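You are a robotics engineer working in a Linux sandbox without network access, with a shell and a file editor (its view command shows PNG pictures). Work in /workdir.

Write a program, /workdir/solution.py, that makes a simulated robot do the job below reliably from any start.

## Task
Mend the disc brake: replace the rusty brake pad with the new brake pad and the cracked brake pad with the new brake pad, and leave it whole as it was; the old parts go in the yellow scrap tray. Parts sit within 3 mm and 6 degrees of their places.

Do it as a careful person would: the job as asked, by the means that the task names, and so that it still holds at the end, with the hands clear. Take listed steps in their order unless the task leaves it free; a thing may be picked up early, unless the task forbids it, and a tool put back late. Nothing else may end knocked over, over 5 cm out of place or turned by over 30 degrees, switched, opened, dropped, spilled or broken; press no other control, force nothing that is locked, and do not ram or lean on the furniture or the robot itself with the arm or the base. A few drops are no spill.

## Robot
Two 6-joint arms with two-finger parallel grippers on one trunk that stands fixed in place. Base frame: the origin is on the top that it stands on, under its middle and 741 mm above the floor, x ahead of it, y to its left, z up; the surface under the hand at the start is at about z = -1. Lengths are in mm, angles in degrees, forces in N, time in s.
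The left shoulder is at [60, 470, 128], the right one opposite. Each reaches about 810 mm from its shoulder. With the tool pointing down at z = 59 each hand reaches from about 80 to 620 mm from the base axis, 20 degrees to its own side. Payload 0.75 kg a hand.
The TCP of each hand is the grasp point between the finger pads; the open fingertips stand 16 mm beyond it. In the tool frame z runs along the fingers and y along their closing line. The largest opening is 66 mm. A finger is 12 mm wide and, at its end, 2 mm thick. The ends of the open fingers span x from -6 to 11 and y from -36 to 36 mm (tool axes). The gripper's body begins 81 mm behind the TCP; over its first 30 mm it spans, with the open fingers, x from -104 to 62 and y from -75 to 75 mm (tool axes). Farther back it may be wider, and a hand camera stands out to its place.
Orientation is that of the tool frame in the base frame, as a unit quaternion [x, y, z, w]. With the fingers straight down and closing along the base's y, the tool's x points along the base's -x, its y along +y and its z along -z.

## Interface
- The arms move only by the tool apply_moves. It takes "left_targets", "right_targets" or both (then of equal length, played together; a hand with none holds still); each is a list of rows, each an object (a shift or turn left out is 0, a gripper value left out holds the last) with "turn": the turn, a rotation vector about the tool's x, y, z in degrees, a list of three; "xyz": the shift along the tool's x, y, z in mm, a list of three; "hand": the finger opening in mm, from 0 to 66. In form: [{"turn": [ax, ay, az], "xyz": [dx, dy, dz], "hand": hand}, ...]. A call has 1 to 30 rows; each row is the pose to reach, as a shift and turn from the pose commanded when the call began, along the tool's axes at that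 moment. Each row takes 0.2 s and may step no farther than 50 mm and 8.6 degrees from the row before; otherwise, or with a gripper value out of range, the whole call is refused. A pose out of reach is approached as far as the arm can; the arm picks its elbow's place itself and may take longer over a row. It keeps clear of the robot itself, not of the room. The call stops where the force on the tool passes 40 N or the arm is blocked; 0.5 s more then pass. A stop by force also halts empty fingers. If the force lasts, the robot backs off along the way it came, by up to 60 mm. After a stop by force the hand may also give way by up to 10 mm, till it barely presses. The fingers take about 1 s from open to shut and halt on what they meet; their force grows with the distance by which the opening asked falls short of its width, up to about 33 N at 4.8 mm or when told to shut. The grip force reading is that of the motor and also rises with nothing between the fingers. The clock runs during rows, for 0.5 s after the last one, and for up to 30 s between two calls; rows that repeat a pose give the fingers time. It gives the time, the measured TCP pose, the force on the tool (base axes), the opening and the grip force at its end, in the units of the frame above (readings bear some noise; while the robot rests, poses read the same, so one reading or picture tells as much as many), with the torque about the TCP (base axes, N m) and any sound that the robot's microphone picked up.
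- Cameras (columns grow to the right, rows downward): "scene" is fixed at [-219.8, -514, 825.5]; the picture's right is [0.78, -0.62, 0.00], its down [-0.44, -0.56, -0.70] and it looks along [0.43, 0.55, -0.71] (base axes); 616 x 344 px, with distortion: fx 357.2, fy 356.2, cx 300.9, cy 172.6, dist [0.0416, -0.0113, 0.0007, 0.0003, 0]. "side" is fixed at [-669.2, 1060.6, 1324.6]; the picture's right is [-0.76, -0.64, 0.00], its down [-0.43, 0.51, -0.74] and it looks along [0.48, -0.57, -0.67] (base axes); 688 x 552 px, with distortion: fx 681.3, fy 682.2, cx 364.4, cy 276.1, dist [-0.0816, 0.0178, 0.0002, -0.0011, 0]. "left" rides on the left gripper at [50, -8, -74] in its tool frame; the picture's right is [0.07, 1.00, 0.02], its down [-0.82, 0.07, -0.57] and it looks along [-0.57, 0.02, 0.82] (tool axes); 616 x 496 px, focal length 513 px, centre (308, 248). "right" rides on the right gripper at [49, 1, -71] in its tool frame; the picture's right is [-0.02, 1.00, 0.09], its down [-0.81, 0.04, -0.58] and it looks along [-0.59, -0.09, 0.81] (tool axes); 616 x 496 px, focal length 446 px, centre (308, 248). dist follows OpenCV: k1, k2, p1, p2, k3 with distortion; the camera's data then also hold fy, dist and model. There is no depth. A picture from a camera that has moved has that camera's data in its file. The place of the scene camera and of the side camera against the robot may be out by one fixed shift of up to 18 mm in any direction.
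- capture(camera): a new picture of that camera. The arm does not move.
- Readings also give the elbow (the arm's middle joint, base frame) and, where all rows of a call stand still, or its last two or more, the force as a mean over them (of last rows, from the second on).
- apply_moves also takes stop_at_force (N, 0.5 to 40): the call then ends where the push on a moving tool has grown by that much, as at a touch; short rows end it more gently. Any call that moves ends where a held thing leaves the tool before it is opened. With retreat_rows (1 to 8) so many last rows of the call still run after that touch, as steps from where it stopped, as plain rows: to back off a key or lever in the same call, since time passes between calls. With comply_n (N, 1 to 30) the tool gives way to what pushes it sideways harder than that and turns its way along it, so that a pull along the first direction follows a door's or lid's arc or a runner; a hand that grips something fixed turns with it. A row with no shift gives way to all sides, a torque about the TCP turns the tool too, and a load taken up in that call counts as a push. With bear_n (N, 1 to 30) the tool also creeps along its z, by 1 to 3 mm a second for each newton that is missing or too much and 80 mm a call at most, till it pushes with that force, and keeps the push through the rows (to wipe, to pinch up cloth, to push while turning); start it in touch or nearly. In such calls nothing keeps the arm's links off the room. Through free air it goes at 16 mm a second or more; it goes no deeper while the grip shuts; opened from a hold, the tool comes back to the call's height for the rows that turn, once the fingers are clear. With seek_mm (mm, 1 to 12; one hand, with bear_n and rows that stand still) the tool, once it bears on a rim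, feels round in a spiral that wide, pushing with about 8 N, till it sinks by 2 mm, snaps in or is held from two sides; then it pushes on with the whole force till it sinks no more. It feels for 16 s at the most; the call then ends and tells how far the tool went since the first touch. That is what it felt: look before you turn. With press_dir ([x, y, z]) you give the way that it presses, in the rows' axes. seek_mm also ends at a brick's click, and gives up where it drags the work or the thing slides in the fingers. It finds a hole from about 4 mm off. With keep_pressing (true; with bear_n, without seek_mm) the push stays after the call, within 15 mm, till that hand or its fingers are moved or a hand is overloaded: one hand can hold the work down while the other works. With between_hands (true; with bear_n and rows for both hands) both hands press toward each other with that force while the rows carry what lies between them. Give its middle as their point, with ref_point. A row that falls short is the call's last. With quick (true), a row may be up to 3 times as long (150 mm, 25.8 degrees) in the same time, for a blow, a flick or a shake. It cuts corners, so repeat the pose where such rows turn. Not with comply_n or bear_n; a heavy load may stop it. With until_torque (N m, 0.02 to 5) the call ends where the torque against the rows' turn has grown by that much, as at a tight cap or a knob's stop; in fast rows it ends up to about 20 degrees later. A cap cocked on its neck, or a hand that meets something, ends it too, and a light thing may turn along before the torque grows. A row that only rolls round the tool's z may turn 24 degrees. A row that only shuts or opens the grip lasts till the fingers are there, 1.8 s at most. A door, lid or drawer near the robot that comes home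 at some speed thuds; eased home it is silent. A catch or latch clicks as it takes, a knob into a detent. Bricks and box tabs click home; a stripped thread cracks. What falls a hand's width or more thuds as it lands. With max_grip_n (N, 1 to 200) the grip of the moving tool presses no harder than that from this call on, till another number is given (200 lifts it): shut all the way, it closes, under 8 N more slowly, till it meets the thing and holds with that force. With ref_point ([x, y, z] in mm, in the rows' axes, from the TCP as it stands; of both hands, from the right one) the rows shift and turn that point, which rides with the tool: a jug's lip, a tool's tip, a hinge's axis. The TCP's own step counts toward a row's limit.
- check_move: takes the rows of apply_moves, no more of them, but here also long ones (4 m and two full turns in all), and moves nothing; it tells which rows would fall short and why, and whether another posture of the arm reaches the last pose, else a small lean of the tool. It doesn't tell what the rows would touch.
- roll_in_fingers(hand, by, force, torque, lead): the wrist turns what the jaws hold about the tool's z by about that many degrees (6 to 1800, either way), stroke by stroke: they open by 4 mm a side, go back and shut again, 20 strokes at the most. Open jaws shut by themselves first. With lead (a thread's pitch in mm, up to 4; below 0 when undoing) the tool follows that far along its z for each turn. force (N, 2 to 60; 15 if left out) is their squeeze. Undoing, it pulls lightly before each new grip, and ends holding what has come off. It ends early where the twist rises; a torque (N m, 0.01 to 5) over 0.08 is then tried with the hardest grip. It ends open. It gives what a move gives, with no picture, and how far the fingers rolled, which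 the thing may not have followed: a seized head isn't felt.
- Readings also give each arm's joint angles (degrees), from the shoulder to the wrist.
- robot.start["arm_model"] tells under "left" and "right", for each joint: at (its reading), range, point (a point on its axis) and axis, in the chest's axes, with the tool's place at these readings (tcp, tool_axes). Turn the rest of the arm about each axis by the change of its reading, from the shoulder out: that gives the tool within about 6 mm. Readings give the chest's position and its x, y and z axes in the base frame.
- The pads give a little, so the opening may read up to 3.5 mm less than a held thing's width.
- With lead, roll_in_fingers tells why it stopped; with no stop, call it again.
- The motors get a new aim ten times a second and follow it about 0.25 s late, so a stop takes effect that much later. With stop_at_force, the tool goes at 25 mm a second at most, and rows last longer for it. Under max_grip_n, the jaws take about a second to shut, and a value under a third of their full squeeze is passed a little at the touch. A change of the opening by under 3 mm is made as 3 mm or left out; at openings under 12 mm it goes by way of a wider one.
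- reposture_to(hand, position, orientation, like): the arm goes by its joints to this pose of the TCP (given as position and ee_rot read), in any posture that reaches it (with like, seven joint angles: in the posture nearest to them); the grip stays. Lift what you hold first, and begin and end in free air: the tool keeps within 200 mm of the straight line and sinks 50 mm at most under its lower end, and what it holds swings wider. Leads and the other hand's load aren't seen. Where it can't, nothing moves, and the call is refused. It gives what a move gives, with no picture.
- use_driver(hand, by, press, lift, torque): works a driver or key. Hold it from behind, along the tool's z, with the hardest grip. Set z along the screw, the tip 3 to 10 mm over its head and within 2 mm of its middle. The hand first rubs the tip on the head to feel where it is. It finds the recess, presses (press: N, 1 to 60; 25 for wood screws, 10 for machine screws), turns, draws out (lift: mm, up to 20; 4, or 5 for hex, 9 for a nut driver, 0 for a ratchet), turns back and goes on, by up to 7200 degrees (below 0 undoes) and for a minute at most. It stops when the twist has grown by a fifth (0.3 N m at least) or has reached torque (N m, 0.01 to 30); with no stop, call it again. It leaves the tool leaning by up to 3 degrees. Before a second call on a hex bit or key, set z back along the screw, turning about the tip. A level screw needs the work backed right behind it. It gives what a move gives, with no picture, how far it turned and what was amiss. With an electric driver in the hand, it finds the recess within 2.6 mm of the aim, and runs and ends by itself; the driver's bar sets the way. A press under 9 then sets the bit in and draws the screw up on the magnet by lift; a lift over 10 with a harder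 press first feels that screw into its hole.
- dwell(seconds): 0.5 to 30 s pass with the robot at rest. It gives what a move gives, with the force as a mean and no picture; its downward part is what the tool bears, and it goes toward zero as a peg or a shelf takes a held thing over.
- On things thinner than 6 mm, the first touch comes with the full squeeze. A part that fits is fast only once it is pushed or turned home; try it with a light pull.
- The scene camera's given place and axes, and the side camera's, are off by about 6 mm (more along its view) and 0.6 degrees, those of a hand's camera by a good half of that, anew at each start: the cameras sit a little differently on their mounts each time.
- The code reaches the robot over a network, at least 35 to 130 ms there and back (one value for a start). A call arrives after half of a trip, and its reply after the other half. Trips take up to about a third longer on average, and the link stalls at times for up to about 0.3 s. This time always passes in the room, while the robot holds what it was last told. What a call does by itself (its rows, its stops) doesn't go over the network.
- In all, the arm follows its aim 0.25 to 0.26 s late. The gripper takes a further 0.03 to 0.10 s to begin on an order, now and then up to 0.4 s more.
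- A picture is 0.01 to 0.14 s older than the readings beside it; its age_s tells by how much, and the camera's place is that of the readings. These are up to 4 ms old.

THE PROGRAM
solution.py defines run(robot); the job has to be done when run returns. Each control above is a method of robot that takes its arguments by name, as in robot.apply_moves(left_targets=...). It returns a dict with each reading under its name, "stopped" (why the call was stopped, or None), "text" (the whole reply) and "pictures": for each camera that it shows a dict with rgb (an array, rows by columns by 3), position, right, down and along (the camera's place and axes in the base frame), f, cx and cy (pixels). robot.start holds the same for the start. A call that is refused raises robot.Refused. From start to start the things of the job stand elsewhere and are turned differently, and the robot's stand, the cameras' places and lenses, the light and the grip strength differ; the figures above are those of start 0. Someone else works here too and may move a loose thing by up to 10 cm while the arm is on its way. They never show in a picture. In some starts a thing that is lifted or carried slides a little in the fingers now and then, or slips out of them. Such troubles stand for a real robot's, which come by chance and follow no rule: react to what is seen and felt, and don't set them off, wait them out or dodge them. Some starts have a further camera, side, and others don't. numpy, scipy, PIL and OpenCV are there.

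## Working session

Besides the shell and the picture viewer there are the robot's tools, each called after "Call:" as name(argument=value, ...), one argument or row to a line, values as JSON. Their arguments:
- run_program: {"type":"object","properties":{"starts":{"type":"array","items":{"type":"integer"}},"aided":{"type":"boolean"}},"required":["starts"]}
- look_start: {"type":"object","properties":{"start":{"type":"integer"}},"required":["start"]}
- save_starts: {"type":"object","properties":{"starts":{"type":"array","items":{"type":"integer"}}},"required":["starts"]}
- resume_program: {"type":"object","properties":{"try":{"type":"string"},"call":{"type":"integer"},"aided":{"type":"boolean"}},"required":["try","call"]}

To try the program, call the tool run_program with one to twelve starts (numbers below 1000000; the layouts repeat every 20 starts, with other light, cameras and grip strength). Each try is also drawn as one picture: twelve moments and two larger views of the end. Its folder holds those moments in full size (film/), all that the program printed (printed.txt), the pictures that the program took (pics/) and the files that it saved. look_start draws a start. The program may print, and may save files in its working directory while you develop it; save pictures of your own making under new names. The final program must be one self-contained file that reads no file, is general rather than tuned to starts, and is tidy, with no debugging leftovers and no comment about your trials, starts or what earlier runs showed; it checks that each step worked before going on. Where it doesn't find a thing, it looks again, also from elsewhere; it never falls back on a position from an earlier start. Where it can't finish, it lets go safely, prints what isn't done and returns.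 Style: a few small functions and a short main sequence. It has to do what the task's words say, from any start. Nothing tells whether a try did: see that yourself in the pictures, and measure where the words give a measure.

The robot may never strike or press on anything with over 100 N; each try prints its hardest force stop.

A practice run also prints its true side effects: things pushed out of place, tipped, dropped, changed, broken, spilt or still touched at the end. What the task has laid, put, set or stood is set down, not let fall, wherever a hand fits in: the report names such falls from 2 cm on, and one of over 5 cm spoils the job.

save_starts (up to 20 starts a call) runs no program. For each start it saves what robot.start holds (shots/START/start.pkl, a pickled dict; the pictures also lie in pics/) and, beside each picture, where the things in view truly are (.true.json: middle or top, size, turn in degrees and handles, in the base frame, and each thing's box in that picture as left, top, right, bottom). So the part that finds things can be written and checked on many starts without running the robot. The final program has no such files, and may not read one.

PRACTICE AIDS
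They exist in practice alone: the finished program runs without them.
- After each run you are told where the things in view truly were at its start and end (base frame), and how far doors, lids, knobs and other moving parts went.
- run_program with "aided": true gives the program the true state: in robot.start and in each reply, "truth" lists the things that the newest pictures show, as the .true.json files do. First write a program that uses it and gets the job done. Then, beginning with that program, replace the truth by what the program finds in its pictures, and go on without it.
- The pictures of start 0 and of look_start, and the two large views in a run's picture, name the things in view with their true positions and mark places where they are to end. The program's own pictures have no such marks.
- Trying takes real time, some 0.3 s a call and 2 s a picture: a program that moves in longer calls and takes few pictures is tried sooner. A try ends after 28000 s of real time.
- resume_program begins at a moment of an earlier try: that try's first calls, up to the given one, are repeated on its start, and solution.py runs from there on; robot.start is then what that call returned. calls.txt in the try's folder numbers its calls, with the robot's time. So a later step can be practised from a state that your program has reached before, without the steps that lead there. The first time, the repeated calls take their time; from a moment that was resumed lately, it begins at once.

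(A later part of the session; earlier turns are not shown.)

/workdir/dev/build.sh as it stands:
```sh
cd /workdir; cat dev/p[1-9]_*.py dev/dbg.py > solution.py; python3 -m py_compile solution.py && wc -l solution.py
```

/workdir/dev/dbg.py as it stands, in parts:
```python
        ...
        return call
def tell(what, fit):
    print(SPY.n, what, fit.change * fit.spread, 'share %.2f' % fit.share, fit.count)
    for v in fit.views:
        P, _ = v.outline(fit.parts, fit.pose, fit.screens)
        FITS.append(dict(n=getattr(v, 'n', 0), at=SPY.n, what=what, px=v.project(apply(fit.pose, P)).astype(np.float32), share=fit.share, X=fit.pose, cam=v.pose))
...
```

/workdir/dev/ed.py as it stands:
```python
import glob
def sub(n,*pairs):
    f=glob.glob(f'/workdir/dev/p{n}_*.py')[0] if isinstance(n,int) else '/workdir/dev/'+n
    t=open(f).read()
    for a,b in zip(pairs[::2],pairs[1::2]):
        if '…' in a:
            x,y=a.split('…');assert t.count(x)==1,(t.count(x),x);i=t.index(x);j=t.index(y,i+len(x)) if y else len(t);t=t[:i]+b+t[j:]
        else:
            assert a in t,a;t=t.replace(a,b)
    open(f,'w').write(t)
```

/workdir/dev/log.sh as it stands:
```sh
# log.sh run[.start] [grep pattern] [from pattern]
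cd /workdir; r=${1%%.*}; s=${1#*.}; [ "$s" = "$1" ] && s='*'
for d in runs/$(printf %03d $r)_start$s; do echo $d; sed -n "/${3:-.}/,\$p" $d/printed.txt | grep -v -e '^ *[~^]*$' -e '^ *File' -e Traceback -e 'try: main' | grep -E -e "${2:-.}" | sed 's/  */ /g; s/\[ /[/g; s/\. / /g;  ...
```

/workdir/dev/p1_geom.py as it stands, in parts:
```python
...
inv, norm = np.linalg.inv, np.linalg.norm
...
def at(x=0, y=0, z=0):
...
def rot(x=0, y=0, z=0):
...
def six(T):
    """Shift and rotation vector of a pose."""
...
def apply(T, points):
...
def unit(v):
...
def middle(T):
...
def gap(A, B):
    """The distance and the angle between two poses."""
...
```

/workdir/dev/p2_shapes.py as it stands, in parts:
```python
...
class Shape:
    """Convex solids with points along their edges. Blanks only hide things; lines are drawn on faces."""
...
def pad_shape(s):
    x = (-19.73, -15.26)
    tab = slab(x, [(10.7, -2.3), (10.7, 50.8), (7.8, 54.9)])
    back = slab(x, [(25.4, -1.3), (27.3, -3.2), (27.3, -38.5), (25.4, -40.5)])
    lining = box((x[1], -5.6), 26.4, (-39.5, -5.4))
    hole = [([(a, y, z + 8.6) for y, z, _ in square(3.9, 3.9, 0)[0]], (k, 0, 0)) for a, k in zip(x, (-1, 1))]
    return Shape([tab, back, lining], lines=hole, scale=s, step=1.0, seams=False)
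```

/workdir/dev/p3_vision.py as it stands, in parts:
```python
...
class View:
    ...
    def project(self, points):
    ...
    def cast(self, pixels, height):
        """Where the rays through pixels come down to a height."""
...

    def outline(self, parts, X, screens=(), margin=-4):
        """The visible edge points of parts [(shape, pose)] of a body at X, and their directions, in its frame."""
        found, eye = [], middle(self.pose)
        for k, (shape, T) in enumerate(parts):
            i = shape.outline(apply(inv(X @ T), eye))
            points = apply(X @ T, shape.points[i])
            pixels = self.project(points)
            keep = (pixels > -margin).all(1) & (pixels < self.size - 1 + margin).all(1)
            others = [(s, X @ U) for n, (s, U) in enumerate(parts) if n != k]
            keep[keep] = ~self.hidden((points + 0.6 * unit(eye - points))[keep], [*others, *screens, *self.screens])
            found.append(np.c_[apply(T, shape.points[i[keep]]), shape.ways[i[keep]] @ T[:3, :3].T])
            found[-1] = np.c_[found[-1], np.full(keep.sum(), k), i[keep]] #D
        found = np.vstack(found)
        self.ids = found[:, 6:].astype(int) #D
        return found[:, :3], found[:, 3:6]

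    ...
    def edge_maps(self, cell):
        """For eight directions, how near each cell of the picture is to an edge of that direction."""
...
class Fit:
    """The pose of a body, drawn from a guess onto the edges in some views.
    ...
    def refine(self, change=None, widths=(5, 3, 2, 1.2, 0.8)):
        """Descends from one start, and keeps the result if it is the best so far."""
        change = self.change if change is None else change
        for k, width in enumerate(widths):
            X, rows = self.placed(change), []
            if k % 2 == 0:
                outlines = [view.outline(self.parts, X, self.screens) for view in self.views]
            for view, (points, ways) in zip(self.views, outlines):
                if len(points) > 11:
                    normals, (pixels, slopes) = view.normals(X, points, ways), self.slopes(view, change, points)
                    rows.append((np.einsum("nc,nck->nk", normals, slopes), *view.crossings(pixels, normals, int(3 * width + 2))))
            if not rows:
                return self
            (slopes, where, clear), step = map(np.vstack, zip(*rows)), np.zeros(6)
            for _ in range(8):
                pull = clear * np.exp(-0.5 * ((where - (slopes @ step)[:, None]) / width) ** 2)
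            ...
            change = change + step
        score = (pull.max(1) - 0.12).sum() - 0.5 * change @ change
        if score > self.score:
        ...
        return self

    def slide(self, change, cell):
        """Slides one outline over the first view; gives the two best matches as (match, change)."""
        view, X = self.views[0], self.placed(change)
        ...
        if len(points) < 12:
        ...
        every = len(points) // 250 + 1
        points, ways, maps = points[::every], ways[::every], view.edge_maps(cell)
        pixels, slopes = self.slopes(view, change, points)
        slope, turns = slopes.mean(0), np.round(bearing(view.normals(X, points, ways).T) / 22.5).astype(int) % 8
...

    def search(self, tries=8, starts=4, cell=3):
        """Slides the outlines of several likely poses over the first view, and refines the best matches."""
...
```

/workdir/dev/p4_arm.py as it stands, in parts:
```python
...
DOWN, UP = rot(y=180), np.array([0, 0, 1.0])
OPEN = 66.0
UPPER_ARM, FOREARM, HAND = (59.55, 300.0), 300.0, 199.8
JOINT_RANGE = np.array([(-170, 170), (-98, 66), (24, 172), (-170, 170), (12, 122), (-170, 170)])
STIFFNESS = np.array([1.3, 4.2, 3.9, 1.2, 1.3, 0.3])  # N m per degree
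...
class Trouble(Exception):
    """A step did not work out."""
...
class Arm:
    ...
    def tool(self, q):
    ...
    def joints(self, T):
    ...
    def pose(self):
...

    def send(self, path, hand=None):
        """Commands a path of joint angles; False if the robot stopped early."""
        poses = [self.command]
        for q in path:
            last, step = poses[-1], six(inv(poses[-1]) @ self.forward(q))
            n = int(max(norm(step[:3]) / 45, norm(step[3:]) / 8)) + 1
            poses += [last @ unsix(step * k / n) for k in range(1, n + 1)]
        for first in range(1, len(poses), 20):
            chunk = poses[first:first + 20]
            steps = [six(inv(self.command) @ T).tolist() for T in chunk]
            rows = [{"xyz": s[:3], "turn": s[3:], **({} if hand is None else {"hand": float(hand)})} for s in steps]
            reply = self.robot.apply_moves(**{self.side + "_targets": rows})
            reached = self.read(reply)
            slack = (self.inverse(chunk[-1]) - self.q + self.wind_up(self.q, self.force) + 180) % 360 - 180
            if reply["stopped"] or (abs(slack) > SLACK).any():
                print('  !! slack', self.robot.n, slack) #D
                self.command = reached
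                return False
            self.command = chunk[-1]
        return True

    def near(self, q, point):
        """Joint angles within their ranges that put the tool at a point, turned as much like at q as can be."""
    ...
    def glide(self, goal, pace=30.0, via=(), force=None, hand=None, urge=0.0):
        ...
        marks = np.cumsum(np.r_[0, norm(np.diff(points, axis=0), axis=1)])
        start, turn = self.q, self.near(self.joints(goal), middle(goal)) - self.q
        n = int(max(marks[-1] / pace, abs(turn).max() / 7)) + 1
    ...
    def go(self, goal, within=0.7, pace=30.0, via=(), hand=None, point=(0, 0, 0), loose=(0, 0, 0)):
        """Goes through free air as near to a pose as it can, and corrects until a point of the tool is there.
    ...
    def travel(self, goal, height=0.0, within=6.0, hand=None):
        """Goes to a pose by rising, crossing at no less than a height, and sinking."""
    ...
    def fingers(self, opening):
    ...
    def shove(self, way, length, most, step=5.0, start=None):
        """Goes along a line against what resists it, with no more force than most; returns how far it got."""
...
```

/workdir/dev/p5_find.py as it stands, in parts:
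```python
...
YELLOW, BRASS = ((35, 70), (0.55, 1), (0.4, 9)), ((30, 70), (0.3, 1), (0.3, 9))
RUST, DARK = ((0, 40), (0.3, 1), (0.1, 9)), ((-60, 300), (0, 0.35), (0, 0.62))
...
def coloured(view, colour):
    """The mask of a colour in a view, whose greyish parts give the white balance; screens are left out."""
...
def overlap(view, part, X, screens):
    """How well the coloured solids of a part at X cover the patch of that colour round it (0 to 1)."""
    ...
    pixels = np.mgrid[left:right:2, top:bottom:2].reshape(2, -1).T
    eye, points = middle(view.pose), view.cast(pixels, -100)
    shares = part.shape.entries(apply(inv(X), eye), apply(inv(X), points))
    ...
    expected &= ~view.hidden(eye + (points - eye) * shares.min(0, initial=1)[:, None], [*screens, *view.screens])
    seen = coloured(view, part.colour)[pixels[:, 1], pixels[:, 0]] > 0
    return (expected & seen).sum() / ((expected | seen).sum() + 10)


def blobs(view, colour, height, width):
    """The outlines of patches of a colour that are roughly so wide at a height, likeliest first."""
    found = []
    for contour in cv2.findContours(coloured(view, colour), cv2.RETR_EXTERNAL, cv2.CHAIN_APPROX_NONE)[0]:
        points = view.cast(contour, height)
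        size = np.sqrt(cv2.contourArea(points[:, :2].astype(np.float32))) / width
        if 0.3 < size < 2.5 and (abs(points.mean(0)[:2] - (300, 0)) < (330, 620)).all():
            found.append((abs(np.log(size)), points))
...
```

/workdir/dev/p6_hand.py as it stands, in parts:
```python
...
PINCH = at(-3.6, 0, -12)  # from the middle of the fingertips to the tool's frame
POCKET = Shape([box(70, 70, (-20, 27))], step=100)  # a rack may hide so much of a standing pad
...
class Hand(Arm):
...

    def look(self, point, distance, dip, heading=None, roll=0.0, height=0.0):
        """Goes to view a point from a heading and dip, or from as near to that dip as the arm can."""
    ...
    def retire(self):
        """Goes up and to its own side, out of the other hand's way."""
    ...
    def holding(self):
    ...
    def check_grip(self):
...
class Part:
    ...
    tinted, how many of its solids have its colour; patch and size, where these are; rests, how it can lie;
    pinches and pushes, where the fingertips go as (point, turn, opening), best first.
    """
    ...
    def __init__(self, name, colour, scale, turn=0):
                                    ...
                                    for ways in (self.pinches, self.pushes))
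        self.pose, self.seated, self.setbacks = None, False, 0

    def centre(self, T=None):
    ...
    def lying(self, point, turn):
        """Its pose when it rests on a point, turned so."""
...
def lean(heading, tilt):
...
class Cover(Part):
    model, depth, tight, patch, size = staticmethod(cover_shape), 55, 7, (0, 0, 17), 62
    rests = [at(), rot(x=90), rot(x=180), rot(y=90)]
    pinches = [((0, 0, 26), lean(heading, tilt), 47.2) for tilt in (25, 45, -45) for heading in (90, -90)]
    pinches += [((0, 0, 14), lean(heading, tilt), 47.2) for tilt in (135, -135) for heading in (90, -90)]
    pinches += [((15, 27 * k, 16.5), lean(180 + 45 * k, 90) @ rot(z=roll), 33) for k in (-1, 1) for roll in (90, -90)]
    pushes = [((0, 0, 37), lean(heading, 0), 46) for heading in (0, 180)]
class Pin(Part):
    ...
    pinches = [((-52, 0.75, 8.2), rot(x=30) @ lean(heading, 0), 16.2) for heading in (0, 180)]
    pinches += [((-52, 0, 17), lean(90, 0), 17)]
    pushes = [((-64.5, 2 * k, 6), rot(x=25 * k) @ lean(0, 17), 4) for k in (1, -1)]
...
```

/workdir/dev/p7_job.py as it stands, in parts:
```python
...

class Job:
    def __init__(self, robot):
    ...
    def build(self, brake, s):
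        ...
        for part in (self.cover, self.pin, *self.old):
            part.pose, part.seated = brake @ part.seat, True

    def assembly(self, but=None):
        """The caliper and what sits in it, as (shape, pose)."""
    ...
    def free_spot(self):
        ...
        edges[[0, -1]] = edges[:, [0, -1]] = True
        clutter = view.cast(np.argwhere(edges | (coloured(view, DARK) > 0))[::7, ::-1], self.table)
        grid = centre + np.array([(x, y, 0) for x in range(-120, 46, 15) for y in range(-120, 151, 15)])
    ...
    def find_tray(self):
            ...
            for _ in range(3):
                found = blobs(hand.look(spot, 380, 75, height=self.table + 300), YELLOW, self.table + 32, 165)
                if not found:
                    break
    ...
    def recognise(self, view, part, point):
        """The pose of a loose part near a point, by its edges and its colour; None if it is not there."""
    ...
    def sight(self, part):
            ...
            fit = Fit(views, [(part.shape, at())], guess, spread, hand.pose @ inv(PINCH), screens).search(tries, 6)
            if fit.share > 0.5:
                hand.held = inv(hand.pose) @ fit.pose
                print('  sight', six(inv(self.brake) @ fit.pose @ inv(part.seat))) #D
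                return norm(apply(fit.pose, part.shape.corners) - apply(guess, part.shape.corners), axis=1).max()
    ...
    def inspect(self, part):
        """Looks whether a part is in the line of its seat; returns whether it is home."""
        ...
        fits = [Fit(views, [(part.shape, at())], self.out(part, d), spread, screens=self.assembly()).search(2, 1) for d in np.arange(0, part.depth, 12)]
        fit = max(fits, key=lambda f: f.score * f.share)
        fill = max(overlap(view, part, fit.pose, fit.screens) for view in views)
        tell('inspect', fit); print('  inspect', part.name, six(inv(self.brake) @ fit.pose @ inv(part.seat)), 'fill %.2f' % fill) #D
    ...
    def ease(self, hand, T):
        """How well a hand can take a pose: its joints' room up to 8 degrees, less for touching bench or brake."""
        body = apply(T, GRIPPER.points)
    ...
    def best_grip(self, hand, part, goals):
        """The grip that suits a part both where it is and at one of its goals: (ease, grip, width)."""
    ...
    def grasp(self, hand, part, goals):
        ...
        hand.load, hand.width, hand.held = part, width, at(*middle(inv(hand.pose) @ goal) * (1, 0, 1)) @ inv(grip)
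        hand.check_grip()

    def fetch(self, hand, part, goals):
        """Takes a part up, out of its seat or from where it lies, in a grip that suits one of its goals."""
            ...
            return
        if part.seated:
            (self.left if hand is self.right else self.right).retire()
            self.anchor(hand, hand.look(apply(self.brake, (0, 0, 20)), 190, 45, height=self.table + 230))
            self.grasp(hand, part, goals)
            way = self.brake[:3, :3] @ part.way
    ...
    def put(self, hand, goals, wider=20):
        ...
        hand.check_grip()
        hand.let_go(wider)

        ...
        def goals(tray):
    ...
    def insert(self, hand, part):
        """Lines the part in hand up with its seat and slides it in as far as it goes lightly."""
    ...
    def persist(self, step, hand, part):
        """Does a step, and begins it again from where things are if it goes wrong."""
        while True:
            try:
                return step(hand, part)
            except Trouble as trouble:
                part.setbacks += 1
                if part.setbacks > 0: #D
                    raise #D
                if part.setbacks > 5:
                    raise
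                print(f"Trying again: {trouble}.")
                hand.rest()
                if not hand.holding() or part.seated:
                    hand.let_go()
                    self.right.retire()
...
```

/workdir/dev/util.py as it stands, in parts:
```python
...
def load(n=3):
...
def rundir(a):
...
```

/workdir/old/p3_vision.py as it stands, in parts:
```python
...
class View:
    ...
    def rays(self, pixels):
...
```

View /workdir/pics/a.png

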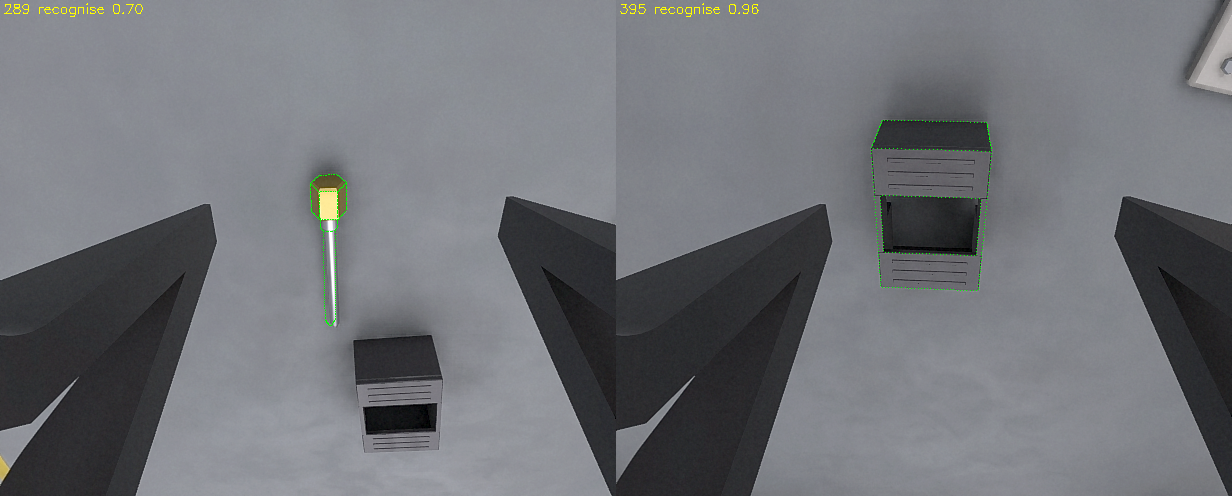

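```bash
cd /workdir/dev && python3 - <<'E'
from ed import sub
sub(5,'YELLOW, BRASS = …\n\n\n@functools','''YELLOW, BRASS = ((31, 70), (0.5, 1), (0.4, 9)), ((24, 65), (0.35, 1), (0.3, 9))
RUST, GREY = ((5, 31), (0.38, 1), (0.1, 9)), ((-60, 300), (0, 0.3), (0, 1.35))''',
'''    seen = coloured(view, part.colour)[pixels[:, 1], pixels[:, 0]] > 0
    return (expected & seen).sum() / ((expected | seen).sum() + 10)
''','''    seen = coloured(view, part.colour)[pixels[:, 1], pixels[:, 0]] > 0
    return (expected & seen).sum() / ((expected if part.colour is GREY else expected | seen).sum() + 10)


def merit(fit, part):
    """How surely a fit shows a part, by its edges and its colour; 0 if either speaks against it."""
    fill = max(overlap(view, part, fit.pose, fit.screens) for view in fit.views)
    fit.fill = fill #D
    sure = fill > 0.45 and fit.count > 190 and fit.share > (0.65 if part.colour is GREY else 0.48)
    return sure * max(fit.score, 0) * fit.share * fill
''')
sub(6,'    def look(self, point, distance, dip, heading=None, roll=0.0, height=0.0):','    def look(self, point, distance, dip, heading=None, roll=0.0, height=0.0):',
'    def holding(self):…class Part:','''    def send(self, path, hand=None):
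        went = super().send(path, hand)
        if self.load and self.opening < self.width - 3.5:
            raise Trouble(f"the {self.unload().name} left the fingers")
        return went

    def unload(self):
        part, self.load = self.load, None
        if part:
            part.pose = self.pose @ self.held
        return part

    def let_go(self, wider=20):
        """Opens the fingers and draws them back."""
        self.unload()
        self.fingers(min(self.opening + wider, OPEN))
        self.go(at(z=15) @ self.pose @ at(z=-35), 8, 12)


''',
'pinches and pushes, where the fingertips go as (point, turn, opening), best first.','pinches, where the fingertips take it, as (point, turn, width, opening); pushes, likewise, where they press it home.',
'        self.grips, self.presses = (…        self.pose, self.seated','''        self.grips = [(at(*np.multiply(point, scale)) @ way @ PINCH, width * scale, opening) for point, way, width, opening in self.pinches]
        self.presses = [(at(*np.multiply(point, scale)) @ way @ PINCH, opening) for point, way, opening in self.pushes]
''',
'rot(x=180), rot(y=90)]','rot(x=180), rot(y=-90)]','47.2)','47.2, OPEN)','roll), 33)','roll), 33, 52)','16.2)','16.2, 36)','lean(90, 0), 17)','lean(90, 0), 17, 22)','4.5)','4.5, 26)','21.4)','21.4, 40)')
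sub(7,'DARK, s','GREY, s','np.argwhere(edges | (coloured(view, DARK) > 0))','np.argwhere(edges)',
'''                found = blobs(hand.look(spot, 380, 75, height=self.table + 300), YELLOW, self.table + 32, 165)
''','''                beyond = spot + 75 * unit((spot - hand.shoulder) * (1, 1, 0))  # shut fingers hide the far half of the view
                found = blobs(hand.look(beyond, 440, 72, height=self.table + 300), YELLOW, self.table + 32, 130)
''',
'    def recognise(…    def side_views','''    def recognise(self, view, part, pixels, reach):
        """The pose of a loose part within reach of some pixels of a view; None if it is not there."""
        matches = []
        for rest in part.rests:
            height = apply(part.lying(UP * (self.table + 1), rest), part.patch)[2]
            for place in view.cast(pixels, height):
                screens = [(self.caliper, self.brake @ at(z=-5))] if norm(place - middle(self.brake)) < 220 else []
                screens += [(POCKET, at(*place[:2], self.table))] if height > self.table + 38.5 else []
                for yaw in range(0, 360, 15):
                    guess = at(*place) @ rot(z=yaw) @ rest @ inv(at(*part.patch))
                    fit = Fit([view], [(part.shape, at())], guess, (reach / 2.5, reach / 2.5, 4, 3, 3, 6), screens=screens)
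                    matches += [(*match, fit) for match in fit.slide(np.zeros(6), 3)]
        fits = [fit.refine(change) for _, change, fit in sorted(matches, key=lambda m: -m[0])[:12 + 4 * len(pixels)]]
        merits = [merit(fit, part) * (1 if part.pose is None else 1 - gap(fit.pose, part.pose)[1] / 2000) for fit in fits]
        if fits: fit = fits[np.argmax(merits)] if any(merits) else max(fits, key=lambda f: f.score); tell('recognise', fit, part.name, round(max(merits)), part.centre(fit.pose), fit.pose[2, :3]) #D
        return fits[np.argmax(merits)].pose if any(merits) else None

    def find(self, hand, part):
        """Looks for a loose part where it was last, and then round about."""
        last = (hand.shoulder + middle(self.brake)) / 2 + (70, 0, 0) if part.pose is None else part.centre()
        for k, step in enumerate([(0, 0), (0, 0), (-170, 0), (0, -170), (170, 0), (0, 170)]):
            spot = np.r_[np.clip(last[:2] + step, (130, -600), (480, 500)), self.table + 20]
            view = hand.look(spot, 410 if k else 300, 72 if k else 66, height=self.table + 230)
            patches = [points.mean(0) for points in blobs(view, part.colour, spot[2], part.size)]
            likely = view.project(np.array([spot, *sorted(patches, key=lambda p: norm(p - spot))[:3]]))
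            for pixels, reach in ((likely, 40), (view.size * np.mgrid[0.17:1:0.33, 0.17:1:0.33].reshape(2, -1).T, 85)):
                found = self.recognise(view, part, pixels, reach)
                if found is not None:
                    part.pose = found
                    return
        raise Trouble(f"the {part.name} was not found")

''',
'            if fit.share > 0.5:\n                hand.held','            if merit(fit, part):\n                hand.held',
"print('  sight', six(inv(self.brake) @ fit.pose @ inv(part.seat)))","print('  sight', six(inv(self.brake) @ fit.pose @ inv(part.seat)), '%.2f %.2f' % (fit.share, fit.fill))",
'''        fit = max(fits, key=lambda f: f.score * f.share)
…            part.seated, part.pose = True''','''        fit = max(fits, key=lambda f: merit(f, part))
        tell('inspect', fit, part.name, six(inv(self.brake) @ fit.pose @ inv(part.seat))) #D
        if merit(fit, part):
''',
'    def best_grip(…    def fetch(','''    def rate_grips(self, hand, part, start, goals):
        """How well each grip of a part suits it both at a start and at the best of some goals."""
        firsts = [self.ease(hand, start @ grip) for grip, *_ in part.grips]
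        return [first if first < HARD else min(first, max(self.ease(hand, goal @ grip) for goal in goals))
                for first, (grip, *_) in zip(firsts, part.grips)]

    def grasp(self, hand, part, goals):
        rates = self.rate_grips(hand, part, part.pose, goals)
        if max(rates) < HARD:
            raise Trouble(f"the {part.name} is out of reach")
        part.gripped = np.argmax(rates)
        grip, width, opening = part.grips[part.gripped]
        hand.travel(at(z=35) @ part.pose @ grip, within=2, hand=opening)
        if not part.seated:
            fit = Fit([hand.view()], [(part.shape, at())], part.pose, (3, 3, 2, 1, 1, 2)).search(4, 2)
            print('  close', merit(fit, part), fit.fill) #D
            if fit.share < 0.35:
                raise Trouble(f"the {part.name} has moved")
            part.pose = fit.pose
        goal = part.pose @ grip
        hand.go(at(z=7) @ goal, 0.9, 12, [middle(goal) + 30 * UP], loose=UP)
        hand.shove(-UP, 7, 2, 4, at(z=7) @ goal)
        hand.fingers(0)
        print('grasp', part.name, part.gripped, round(max(rates)), 'off', six(inv(goal) @ hand.pose), 'opening', hand.opening, round(width, 1)) #D
        if not -3.3 < hand.opening - width < 1.8:
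            raise Trouble(f"the {part.name} was missed")
        hand.load, hand.width, hand.held = part, width, at(*middle(inv(hand.pose) @ goal) * (1, 0, 1)) @ inv(grip)

''',
'            hand.check_grip()\n            part.seated','            part.seated',
'        hand.check_grip()\n        hand.let_go(wider)','        hand.let_go(wider)',
'                hand.check_grip()\n','',
'''                if part.setbacks > 0: #D
                    raise #D
''','',
'''                hand.rest()
                if not hand.holding() or part.seated:
''','''                if part.seated:
                    part.grips.append(part.grips.pop(part.gripped))
                if part.seated or not hand.load:
''','class Job:','HARD = -12  # poses with less ease are not tried\n\n\nclass Job:')
sub(6,'self.pose, self.seated, self.setbacks = None, False, 0','self.pose, self.seated, self.setbacks, self.gripped = None, False, 0, 0')
sub('dbg.py','def tell(what, fit):','def tell(what, fit, *more):',"'share %.2f' % fit.share, fit.count)","'share %.2f' % fit.share, fit.count, 'fill %.2f' % fit.fill if hasattr(fit, 'fill') else '', *more)")
E
cd ..; bash dev/build.sh
```

```text
1068 solution.py
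```

Call:
run_program(
  starts=[7,4],
  aided=true,
)

```text
start 7: the program ran to its end; ended at 415 s after 309 calls; force stops 0; side effects: none; picture: runs/016_start7/film.png
truly, at the start (base frame, mm): new brake pad middle [160.0, -284.0, 54.0], turned -92.0 degrees; new brake pad middle [218.0, -286.0, 54.0], turned -92.0 degrees; pad pin middle [209.0, -26.0, 145.0], turned -92.0 degrees; pad cover middle [220.0, -26.0, 152.0], turned -92.0 degrees; rusty brake pad middle [207.0, -26.0, 142.0], turned -92.0 degrees; cracked brake pad middle [232.0, -27.0, 142.0], turned 88.0 degrees; yellow scrap tray top [205.0, 268.0, 3.0], turned -84.0 degrees; scrap tray middle [205.0, 268.0, 16.0], turned -84.0 degrees; leaflet middle [589.0, 263.0, 127.0], turned -87.0 degrees; brake cleaner can middle [674.0, 579.0, 99.0], turned -115.0 degrees
truly, at the end (base frame, mm): new brake pad middle [160.0, -284.0, 54.0], turned -92.0 degrees; new brake pad middle [232.0, -26.0, 142.0], turned 87.0 degrees; pad pin middle [364.0, -507.0, 5.0], turned -90.0 degrees; pad cover middle [408.0, -405.0, 16.0], turned 178.0 degrees; rusty brake pad middle [241.0, 274.0, 10.0], turned -172.0 degrees; cracked brake pad middle [171.0, 274.0, 10.0], turned 8.0 degrees; yellow scrap tray top [205.0, 268.0, 3.0], turned -84.0 degrees; scrap tray middle [205.0, 268.0, 16.0], turned -84.0 degrees; leaflet middle [589.0, 263.0, 127.0], turned -87.0 degrees

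start 4: the program ran to its end; ended at 358 s after 278 calls; force stops 0; side effects: none; picture: runs/016_start4/film.png
truly, at the start (base frame, mm): new brake pad middle [167.0, -241.0, 46.0], turned -103.0 degrees; new brake pad middle [249.0, -254.0, 46.0], turned -111.0 degrees; pad pin middle [263.0, 4.0, 138.0], turned -103.0 degrees; pad cover middle [274.0, 1.0, 145.0], turned -103.0 degrees; rusty brake pad middle [261.0, 4.0, 135.0], turned -103.0 degrees; cracked brake pad middle [286.0, -2.0, 135.0], turned 77.0 degrees; yellow scrap tray top [339.0, 255.0, -5.0], turned -114.0 degrees; scrap tray middle [339.0, 255.0, 8.0], turned -114.0 degrees; leaflet middle [572.0, 208.0, 121.0], turned -99.0 degrees; hydraulic fluid bottle middle [639.0, -171.0, 100.0], turned -108.0 degrees
truly, at the end (base frame, mm): new brake pad middle [167.0, -241.0, 46.0], turned -103.0 degrees; new brake pad middle [286.0, -2.0, 135.0], turned 77.0 degrees; pad pin middle [387.0, -517.0, -4.0], turned -89.0 degrees; pad cover middle [418.0, -408.0, 7.0], turned -152.0 degrees; rusty brake pad middle [371.0, 245.0, 2.0], turned -25.0 degrees; cracked brake pad middle [313.0, 269.0, 2.0], turned 153.0 degrees; yellow scrap tray top [339.0, 255.0, -5.0], turned -114.0 degrees; scrap tray middle [339.0, 255.0, 8.0], turned -114.0 degrees; leaflet middle [572.0, 208.0, 121.0], turned -99.0 degrees; hydraulic fluid bottle middle [639.0, -171.0, 100.0], turned -108.0 degrees
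```

```bash
cd /workdir && bash dev/log.sh 16.4 "^ *shove|^[^0-9]|recog|grasp|inspect" "grasp rusty" | cut -c1-330;  bash dev/log.sh 16.7 "Try|Troub|END|!!|inspect"
```

```text
runs/016_start4
grasp rusty pad 1 8 off [0.6 1.3 2.4 -0.5 0.2 0.2] opening 3.5 4.5
0.0/6.0 0.0/10.3 0.4/13.8 1.3/18.7 1.4/22.7 1.9/27.6 2.0/29.9 3.6/35.8 3.0/42.3 2.1/46.7 2.5/52.4 
tray [333.1 256.8] [157.7 138.9] 66
0.0/5.0 0.0/8.7 1.3/13.4 1.6/15.6 2.0/17.2 2.0/17.8 2.0/18.0 2.0/18.1 
tray [333.3 256.8] [157.9 139.2] 66
176 recognise [8.5 4.2 1.6 -0.1 0.7 4.8] share 0.77 554 fill 0.77 rusty pad 165 [365.3 246.5 3.3] [1 0 0.]
0.0/1.1 1.2/7.1 
grasp cracked pad 0 8 off [1.4 0.5 1.1 -0.1 0.6 0] opening 3.5 4.5
0.0/3.3 0.9/7.1 1.6/10.4 2.6/17.1 1.6/21.8 1.8/25.3 2.7/27.6 4.1/32.9 3.9/37.7 4.1/44.8 2.9/50.9 4.3/55.8 
tray [333.3 256.1] [157.9 139] 66
0.0/4.5 0.7/9.6 0.6/13.8 1.6/15.9 2.0/16.8 2.0/17.5 2.0/17.8 2.0/18.0 
tray [333.5 256.4] [158 139.1] 66
222 recognise [-1.6 1.9 5.3 3.2 -0.1 4.6] share 0.74 516 fill 0.94 cracked pad 164 [305.9 270.5 6.5] [-1 -0 -0.1]
224 recognise [-4.9 -4.5 1.8 -0.1 0.1 -5.3] share 0.86 396 fill 0.83 new rear pad 156 [247 -253.3 44] [-0 -0 1.]
228 grasp [-1.8 -1.3 2.6 0.1 0.1 0.8] share 0.93 86 
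 close 0.0 0.6837968561064087
0.0/6.6 
grasp new rear pad 7 8 off [-0.8 -0.1 0.4 -0.2 -0.3 0.2] opening 20.5 21.3
 sight [-3.1 4 64.8 -0.3 1.1 -5.5] 0.73 0.62
 sight [1 -1.8 44.2 -0.3 -1.5 4.9] 0.75 0.81
 sight [-0.4 1 46.2 0.3 0.2 0.6] 0.75 0.79
0.0/0.7 0.0/6.8 0.4/13.2 0.0/18.1 0.6/25.7 0.0/31.8 0.0/38.5 0.0/39.0 2.6/39.0 5.4/39.0 8.0/39.0 8.0/39.0 
 !! call 276 time_s: 355.3 | left_position: [330.0, 114.1, 194.4] | left_ee_rot: [0.752, 0.535, -0.323, 0.209] | left_force: [0.5, 0.2, 1.2] | left_wrist_torque: [0.04, -0.03, 0.06] | left_grip_width: 66.0 | left_grip_fo
 !! slack 276 [-7.5 -33.7 33.3 32.6 -8.4 10.8]
Trying again: the right arm was stopped.
 !! beyond range [87.4 51.9 11.5 -66.7 125.8 39.5]
 !! call 278 time_s: 357.9 | left_position: [330.0, 114.1, 194.4] | left_ee_rot: [0.752, 0.535, -0.323, 0.209] | left_force: [0.2, -0.4, 1.6] | left_wrist_torque: [0.02, 0.02, 0.08] | left_grip_width: 66.0 | left_grip_fo
 !! slack 278 [4.7 7.5 5.2 -30.6 2.3 -48.3]
 return step(hand, part)
 hand.retire()
 self.travel(aim(*self.shoulder + (160, -190 * side, 200), -50 * side, 10), within=25)
 self.go(goal, within, 35, [(*T[:2, 3], height) for T in (self.pose, goal)], hand)
 raise Trouble(f"the {self.side} arm was stopped")
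<run_path>.Trouble: the right arm was stopped
During handling of the above exception, another exception occurred:
 job.persist(job.install, job.right, part)
 hand.let_go()
 self.go(at(z=15) @ self.pose @ at(z=-35), 8, 12)
 raise Trouble(f"the {self.side} arm was stopped")
<run_path>.Trouble: the right arm was stopped
END calls 278 time 357.9 cpu 18
runs/016_start7
 !! call 44 pop 
 !! call 101 pop 
289 inspect [0.1 0.4 0.1 -0.3 -0.7 0.2] share 0.76 436 fill 0.61 new rear pad [0.1 0.4 -0.1 -0.2 -0.7 0.2]
Trying again: the new front pad is out of reach.
 !! beyond range [75.1 -33.1 89.1 -4.6 127.1 2.4]
303 inspect [9.7 -3.1 -3.6 1.8 6.4 -3.3] share 0.32 414 fill 0.31 new front pad [9.7 -3.8 -5.5 1.6 6.4 -3.3]
 !! slack 304 [-0 -2.9 4.6 0.1 -3.7 0.3]
Trying again: the right arm was stopped.
 !! slack 305 [-0.3 -5.4 3.9 0.1 -7.3 0.4]
 !! beyond range [57.2 50.3 11.4 -4.7 108.7 0.5]
 !! slack 309 [1.1 4.4 -5.2 -0.5 4.6 -0]
 raise Trouble(f"the {self.side} arm was stopped")
<run_path>.Trouble: the right arm was stopped
 raise Trouble(f"the {self.side} arm was stopped")
<run_path>.Trouble: the right arm was stopped
END calls 309 time 414.7 cpu 27
```

```bash
cd /workdir && cat > dev/calls.py <<'E'
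import sys;sys.path.insert(0,'dev')
from util import *
d=rundir(sys.argv[1]);L,F=pickle.load(open(d+'/log.pkl','rb'))
for e in L:
    if int(sys.argv[2])<=e['n']<=int(sys.argv[3]):
        if e['name']!='apply_moves': print(e['n'],e['name'],e['kw']);continue
        k=list(e['kw'])[0];s=k.split('_')[0];r=e['r']
        print(e['n'],s,len(e['kw'][k]),r[s+'_position'],'F',r[s+'_force'],r[s+'_grip_width'],[round(x) for i,x in enumerate(r[s+'_joint angles']) if i!=2],' '.join(l for l in e['text'].split('\n') if not l.startswith(('left','right','chest','time','stops so')))[:300])
E
python3 dev/calls.py 16.4 273 278; python3 dev/calls.py 16.7 290 309;  bash dev/log.sh 16.7 "recog"; python3 -c "
import pickle;S=pickle.load(open('shots/0/start.pkl','rb'));print(S['arm_model']['right']['range'])"
```

```text
273 right 1 [279.2, 2.2, 187.1] F [-0.5, -0.2, -0.3] 20.5 [84, 32, 68, -55, 88, 102] 
274 right 5 [279.2, 2.2, 187.2] F [0.7, 2.2, 0.1] 40.5 [84, 32, 68, -55, 88, 102] 
275 right 4 [250.3, 8.1, 220.6] F [-0.3, -7.7, -1.6] 40.5 [87, 32, 62, -55, 94, 98] 
276 right 20 [255.1, -2.6, 267.9] F [-0.1, -3.2, 1.0] 40.5 [85, 53, 13, -64, 122, 42] 
277 right 5 [255.4, -2.9, 268.3] F [0.4, 0.8, -2.0] 60.5 [85, 54, 13, -64, 122, 42] 
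278 right 16 [256.7, -4.6, 265.7] F [0.6, 2.2, -0.5] 60.5 [85, 54, 14, -65, 122, 40] 
290 right 5 [176.9, -315.5, 226.0] F [0.2, -0.2, 1.6] 65.9 [57, -30, 119, -4, 94, 0] 
291 capture {'camera': 'right'}
292 right 4 [167.3, -324.3, 335.2] F [0.0, -1.9, -3.6] 65.9 [58, -25, 94, -4, 119, 1] 
293 capture {'camera': 'right'}
294 right 3 [105.4, -354.5, 329.7] F [1.6, 1.2, 2.3] 65.9 [75, -38, 103, -4, 119, 2] 
295 capture {'camera': 'right'}
296 right 5 [105.2, -355.2, 330.4] F [0.5, 0.7, 3.0] 65.9 [75, -38, 103, -4, 118, 2] 
297 right 5 [103.5, -354.2, 378.9] F [0.9, -2.2, -3.1] 65.9 [76, -35, 90, -5, 124, 3] 
298 right 6 [228.5, -291.7, 327.6] F [2.9, 2.0, 2.1] 65.9 [50, -24, 95, -4, 100, 0] 
299 left 1 [117.9, 71.5, 209.6] F [0.3, -0.1, -3.5] 65.7 [96, -12, 119, -45, 44, 72] 
300 capture {'camera': 'left'}
301 left 20 [238.0, 92.8, 219.6] F [3.1, -3.6, 1.4] 65.7 [51, -8, 111, 40, 51, -62] 
302 left 2 [250.8, 97.9, 219.8] F [2.7, -4.4, 2.0] 65.7 [47, -8, 115, 51, 49, -78] 
303 capture {'camera': 'left'}
304 right 20 [392.5, 16.7, 199.5] F [2.4, 4.4, 4.2] 65.9 [57, 57, 3, -5, 107, 0] 
305 right 5 [391.0, 14.3, 177.4] F [10.4, 14.8, 8.2] 65.9 [57, 57, 7, -5, 107, 0] 
306 right 14 [343.8, -50.1, 146.4] F [4.2, 7.3, 1.1] 65.9 [57, 54, 21, -4, 123, 0] 
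307 right 1 [346.5, -52.8, 148.7] F [-3.9, -5.1, -1.2] 65.9 [57, 54, 20, -5, 124, 0] 
308 right 4 [341.3, -55.7, 139.3] F [0.3, 0.6, -2.9] 65.9 [57, 53, 24, -5, 122, 0] 
309 right 14 [225.2, -297.3, 318.3] F [-0.2, 2.0, 2.7] 65.9 [50, -28, 100, -4, 96, 0] 
runs/016_start7
169 recognise [0.2 -0.8 1.3 1 -3.5 -5.8] share 0.82 541 fill 0.94 rusty pad 189 [230.9 281.2 10.8] [-1 0.1 -0]
219 recognise [-0.7 3 -6.8 4.2 -2.2 9.3] share 0.78 516 fill 0.89 cracked pad 153 [162.6 278 2.2] [-1 0 -0.1]
221 recognise [-4.9 -3.3 3.9 -0 -0.4 -1.4] share 0.86 401 fill 0.86 new rear pad 165 [219.5 -279.2 53.6] [0 -0 1.]
291 recognise [-40.9 -62.5 2.4 6.1 -2.5 -1.5] share 0.60 562 fill 0.08 new front pad 0 [285 225.5 12.3] [-1 0.1 0]
291 recognise [-11 8.4 6.9 -4.8 -0.2 -1.4] share 0.59 563 fill 0.00 new front pad 0 [242.1 176.2 16.5] [-1 -0.1 0]
293 recognise [-3.2 1.8 0 -2.2 -2.1 -1.3] share 0.69 386 fill 0.24 new front pad 0 [148.7 -276.5 49.6] [-0 0 1.]
293 recognise [-12.5 39.7 8.8 13.4 6.8 -0.1] share 0.67 547 fill 0.00 new front pad 0 [232 268.8 16.5] [-1 -0.1 -0.3]
295 recognise [-1 -6.5 -3.3 11.2 2.7 3.3] share 0.51 529 fill 0.48 new front pad 34 [589.2 162.7 6.8] [-1 0.2 0.1]
[[-175.0, 175.0], [-104.0, 70.0], [0.0, 0.0], [2.0, 178.0], [-175.0, 175.0], [-105.0, 126.0], [-175.0, 175.0]]
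```

```bash
cd /workdir && python3 dev/fits.py 16.4 2 1 sight && python3 -c "
import cv2;i=cv2.imread('pics/a.png');cv2.imwrite('pics/a.png',i[:992])"; bash dev/log.sh 16.4 "anchor|sight" "grasp new"
```

```text
runs/016_start4
237 anchor [-0.2 0 0 -0.1 -0.2 0.1] share 0.81 811 
239 anchor [0.9 -0.5 0.9 0 0.1 0.1] share 0.87 673 
239 sight [0 0.7 -0.9 4.6 1.4 3] share 0.73 993 
 sight [-3.1 4 64.8 -0.3 1.1 -5.5] 0.73 0.62
245 anchor [-0 0 0.1 -0 -0.1 -0] share 0.87 665 
247 anchor [-0.6 0.2 -1.1 -0 -0.1 -0.1] share 0.82 711 
247 sight [0.3 -0.3 0.2 -4 -1.5 -2.9] share 0.75 967 
 sight [1 -1.8 44.2 -0.3 -1.5 4.9] 0.75 0.81
254 anchor [0 0.2 -0.2 -0 -0 0] share 0.80 689 
256 anchor [0.8 -0.4 1.1 0.1 0.1 0.1] share 0.89 661 
256 sight [-0.5 0.3 -0.5 -0.3 -0.1 0.1] share 0.75 986 
 sight [-0.4 1 46.2 0.3 0.2 0.6] 0.75 0.79
```

View /workdir/pics/a.png

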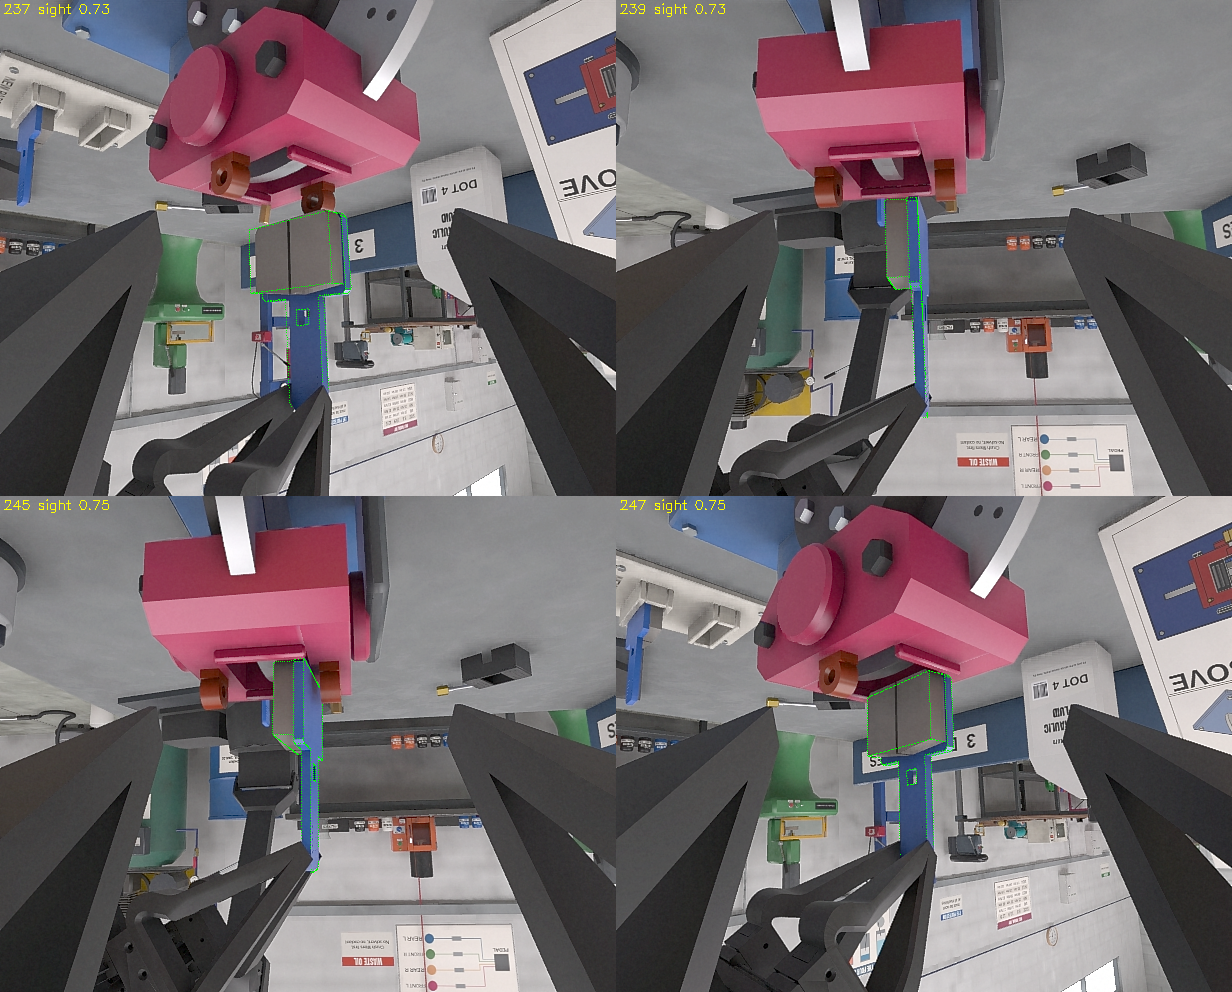

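```bash
cd /workdir/dev && python3 - <<'E'
from ed import sub
sub(2,"    return Shape([tab, back, lining], lines=hole,","    groove = [([(-5.6, y, -39.5), (-5.6, y, -5.4)], (1, 0, 0)) for y in (-0.8, 0.8)]\n    return Shape([tab, back, lining], lines=hole + groove,")
sub(3,"- 0.12).sum() - 0.5 * change @ change","- 0.12).sum() - 2 * change @ change",
'    def outline(self, parts, X','''    def clear(self, screens):
        """The mask of what lies beside some screens."""
        grid = np.mgrid[2:self.size[0]:4, 2:self.size[1]:4].T
        hidden = self.hidden(self.rays(grid, 1500), screens).reshape(grid.shape[:2]).astype(np.uint8)
        return cv2.resize(cv2.dilate(hidden, None), self.size.tolist()) == 0

    def outline(self, parts, X''',
'    def cast(self…    def sample','''    def rays(self, pixels, depth):
        """The points that pixels show at a depth."""
        return apply(self.pose, np.c_[(np.reshape(pixels, (-1, 2)) - self.centre) / self.f, np.ones(np.size(pixels) // 2)] * depth)

    def cast(self, pixels, height):
        """Where the rays through pixels come down to a height."""
        eye = self.pose[2, 3]
        return self.rays(pixels, (eye - height) / np.maximum(eye - self.rays(pixels, 1)[:, 2:], 0.05))

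''',
'    def slide(self, change, cell):\n        """Slides one outline over the first view; gives','    def slide(self, change, cell, weights=1.0):\n        """Slides one outline over the first view, whose cells have weights; gives',
'view.edge_maps(cell)\n','view.edge_maps(cell) * weights\n')
sub(5,'    grid = np.mgrid[2:view…    grey = rgb','    clear = view.clear(view.screens)\n',
'view.cast(pixels, -100)','view.rays(pixels, 1500)',
'    return (expected & seen).sum() / (…\n\n\ndef merit','''    astray = 0 if part.colour is GREY else (seen & ~expected & ~view.hidden(points, screens)).sum()
    return (expected & seen).sum() / (expected.sum() + 0.6 * astray + 10)''',
'def blobs(view, colour, height, width):','def blobs(view, colour, height, width, screens=()):','findContours(coloured(view, colour),','findContours(coloured(view, colour) * view.clear(screens),')
sub(4,'(24, 172)','(30, 172)','    def near(self, q, point):…    def glide','''    def near(self, T):
        """Joint angles within their ranges that put the tool at the place of a pose, turned as much like it as can be."""
        outward = unit(np.cross(T[:3, 2], middle(T) - self.shoulder))
        leaning = (self.joints(pose(middle(T), outward * angle) @ at(*-middle(T)) @ T) for angle in range(0, 90, 2))
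        q = next((q for q in leaning if q[2] > JOINT_RANGE[2, 0] and q[4] < JOINT_RANGE[4, 1]), None)
        if q is None:
            raise Trouble(f"the {self.side} arm does not reach")
        for _ in range(6):
            free, q = q, np.clip(q, *(JOINT_RANGE + (-3, 3)).T)
            if (q == free).all():
                break
            q = q + (self.joints(at(*middle(T - self.tool(q))) @ self.tool(q)) - q + 180) % 360 - 180
        return np.clip(q, *(JOINT_RANGE + (-3, 3)).T)

''',
'self.near(self.joints(goal), middle(goal))','self.near(goal)',
'        path = [self.near(start + turn * t,…        way, commands','''        path = []
        for t in np.arange(1, n + 1) / n:
            T = self.tool(start + turn * t)
            T[:3, 3] = [np.interp(t * marks[-1], marks, c) for c in points.T]
            path.append(self.near(T))
''')
sub(7,'        matches = []\n        for rest in part.rests…        merits =','''        weights = 0.3 + 0.7 * np.float32(cv2.dilate(coloured(view, part.colour), np.ones((15, 15), np.uint8))[::3, ::3] > 0)
        fits = []
        for rest in part.rests:
            height = apply(part.lying(UP * (self.table + 1), rest), part.patch)[2]
            for place in view.cast(view.project(points), height):
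                screens, matches = [(self.caliper, self.brake @ at(z=-5))], []
                screens += [(POCKET, at(*place[:2], self.table))] if height > self.table + 38.5 else []
                for yaw in range(0, 360, 15):
                    guess = at(*place) @ rot(z=yaw) @ rest @ inv(at(*part.patch))
                    fit = Fit([view], [(part.shape, at())], guess, (reach / 2.5, reach / 2.5, 5, 4, 4, 6), screens=screens)
                    matches += [(*match, fit) for match in fit.slide(np.zeros(6), 3, weights)]
                fits += [fit.refine(change) for _, change, fit in sorted(matches, key=lambda m: -m[0])[:4]]
''','def recognise(self, view, part, pixels, reach):','def recognise(self, view, part, points, reach):','within reach of some pixels of a view','within reach of some points',
'            patches = [points.mean(0)…                if found is not None','''            patches = [points.mean(0) for points in blobs(view, part.colour, spot[2], part.size, self.assembly())]
            likely = sorted((p for p in patches if norm(p - spot) < 220), key=lambda p: norm(p - spot))[:3] or [spot]
            for points, reach in ((np.array(likely), 40), (spot + np.mgrid[-110:111:110, -110:111:110, :1].reshape(3, -1).T, 75)):
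                found = self.recognise(view, part, points, reach)
''',
"up to 8 degrees","up to 5 degrees","T), 8)","T), 5)",
'part.gripped = np.argmax(rates)','part.gripped = np.argmax(rates - 0.8 * np.arange(len(rates)))',
'        while True:\n            try:…\n\ndef main','''        for attempt in range(6):
            try:
                if attempt:
                    self.take_stock(hand, part)
                return step(hand, part)
            except Trouble as trouble:
                print(f"Setback: {trouble}.")
                print('  at call', self.robot.n) #D
        raise Trouble(f"gave up on the {part.name}")

    def take_stock(self, hand, part):
        """After a setback, frees the hand unless it carries the part, and looks whether that is in its seat."""
        if part.seated:
            part.grips.append(part.grips.pop(part.gripped))
        if part.seated or not hand.load:
            hand.let_go()
            self.right.retire()
            self.inspect(part)
''')
sub(6,'self.pose, self.seated, self.setbacks, self.gripped = None, False, 0, 0','self.pose, self.seated, self.gripped = None, False, 0')
E
cd ..; bash dev/build.sh
```

```text
1091 solution.py
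```

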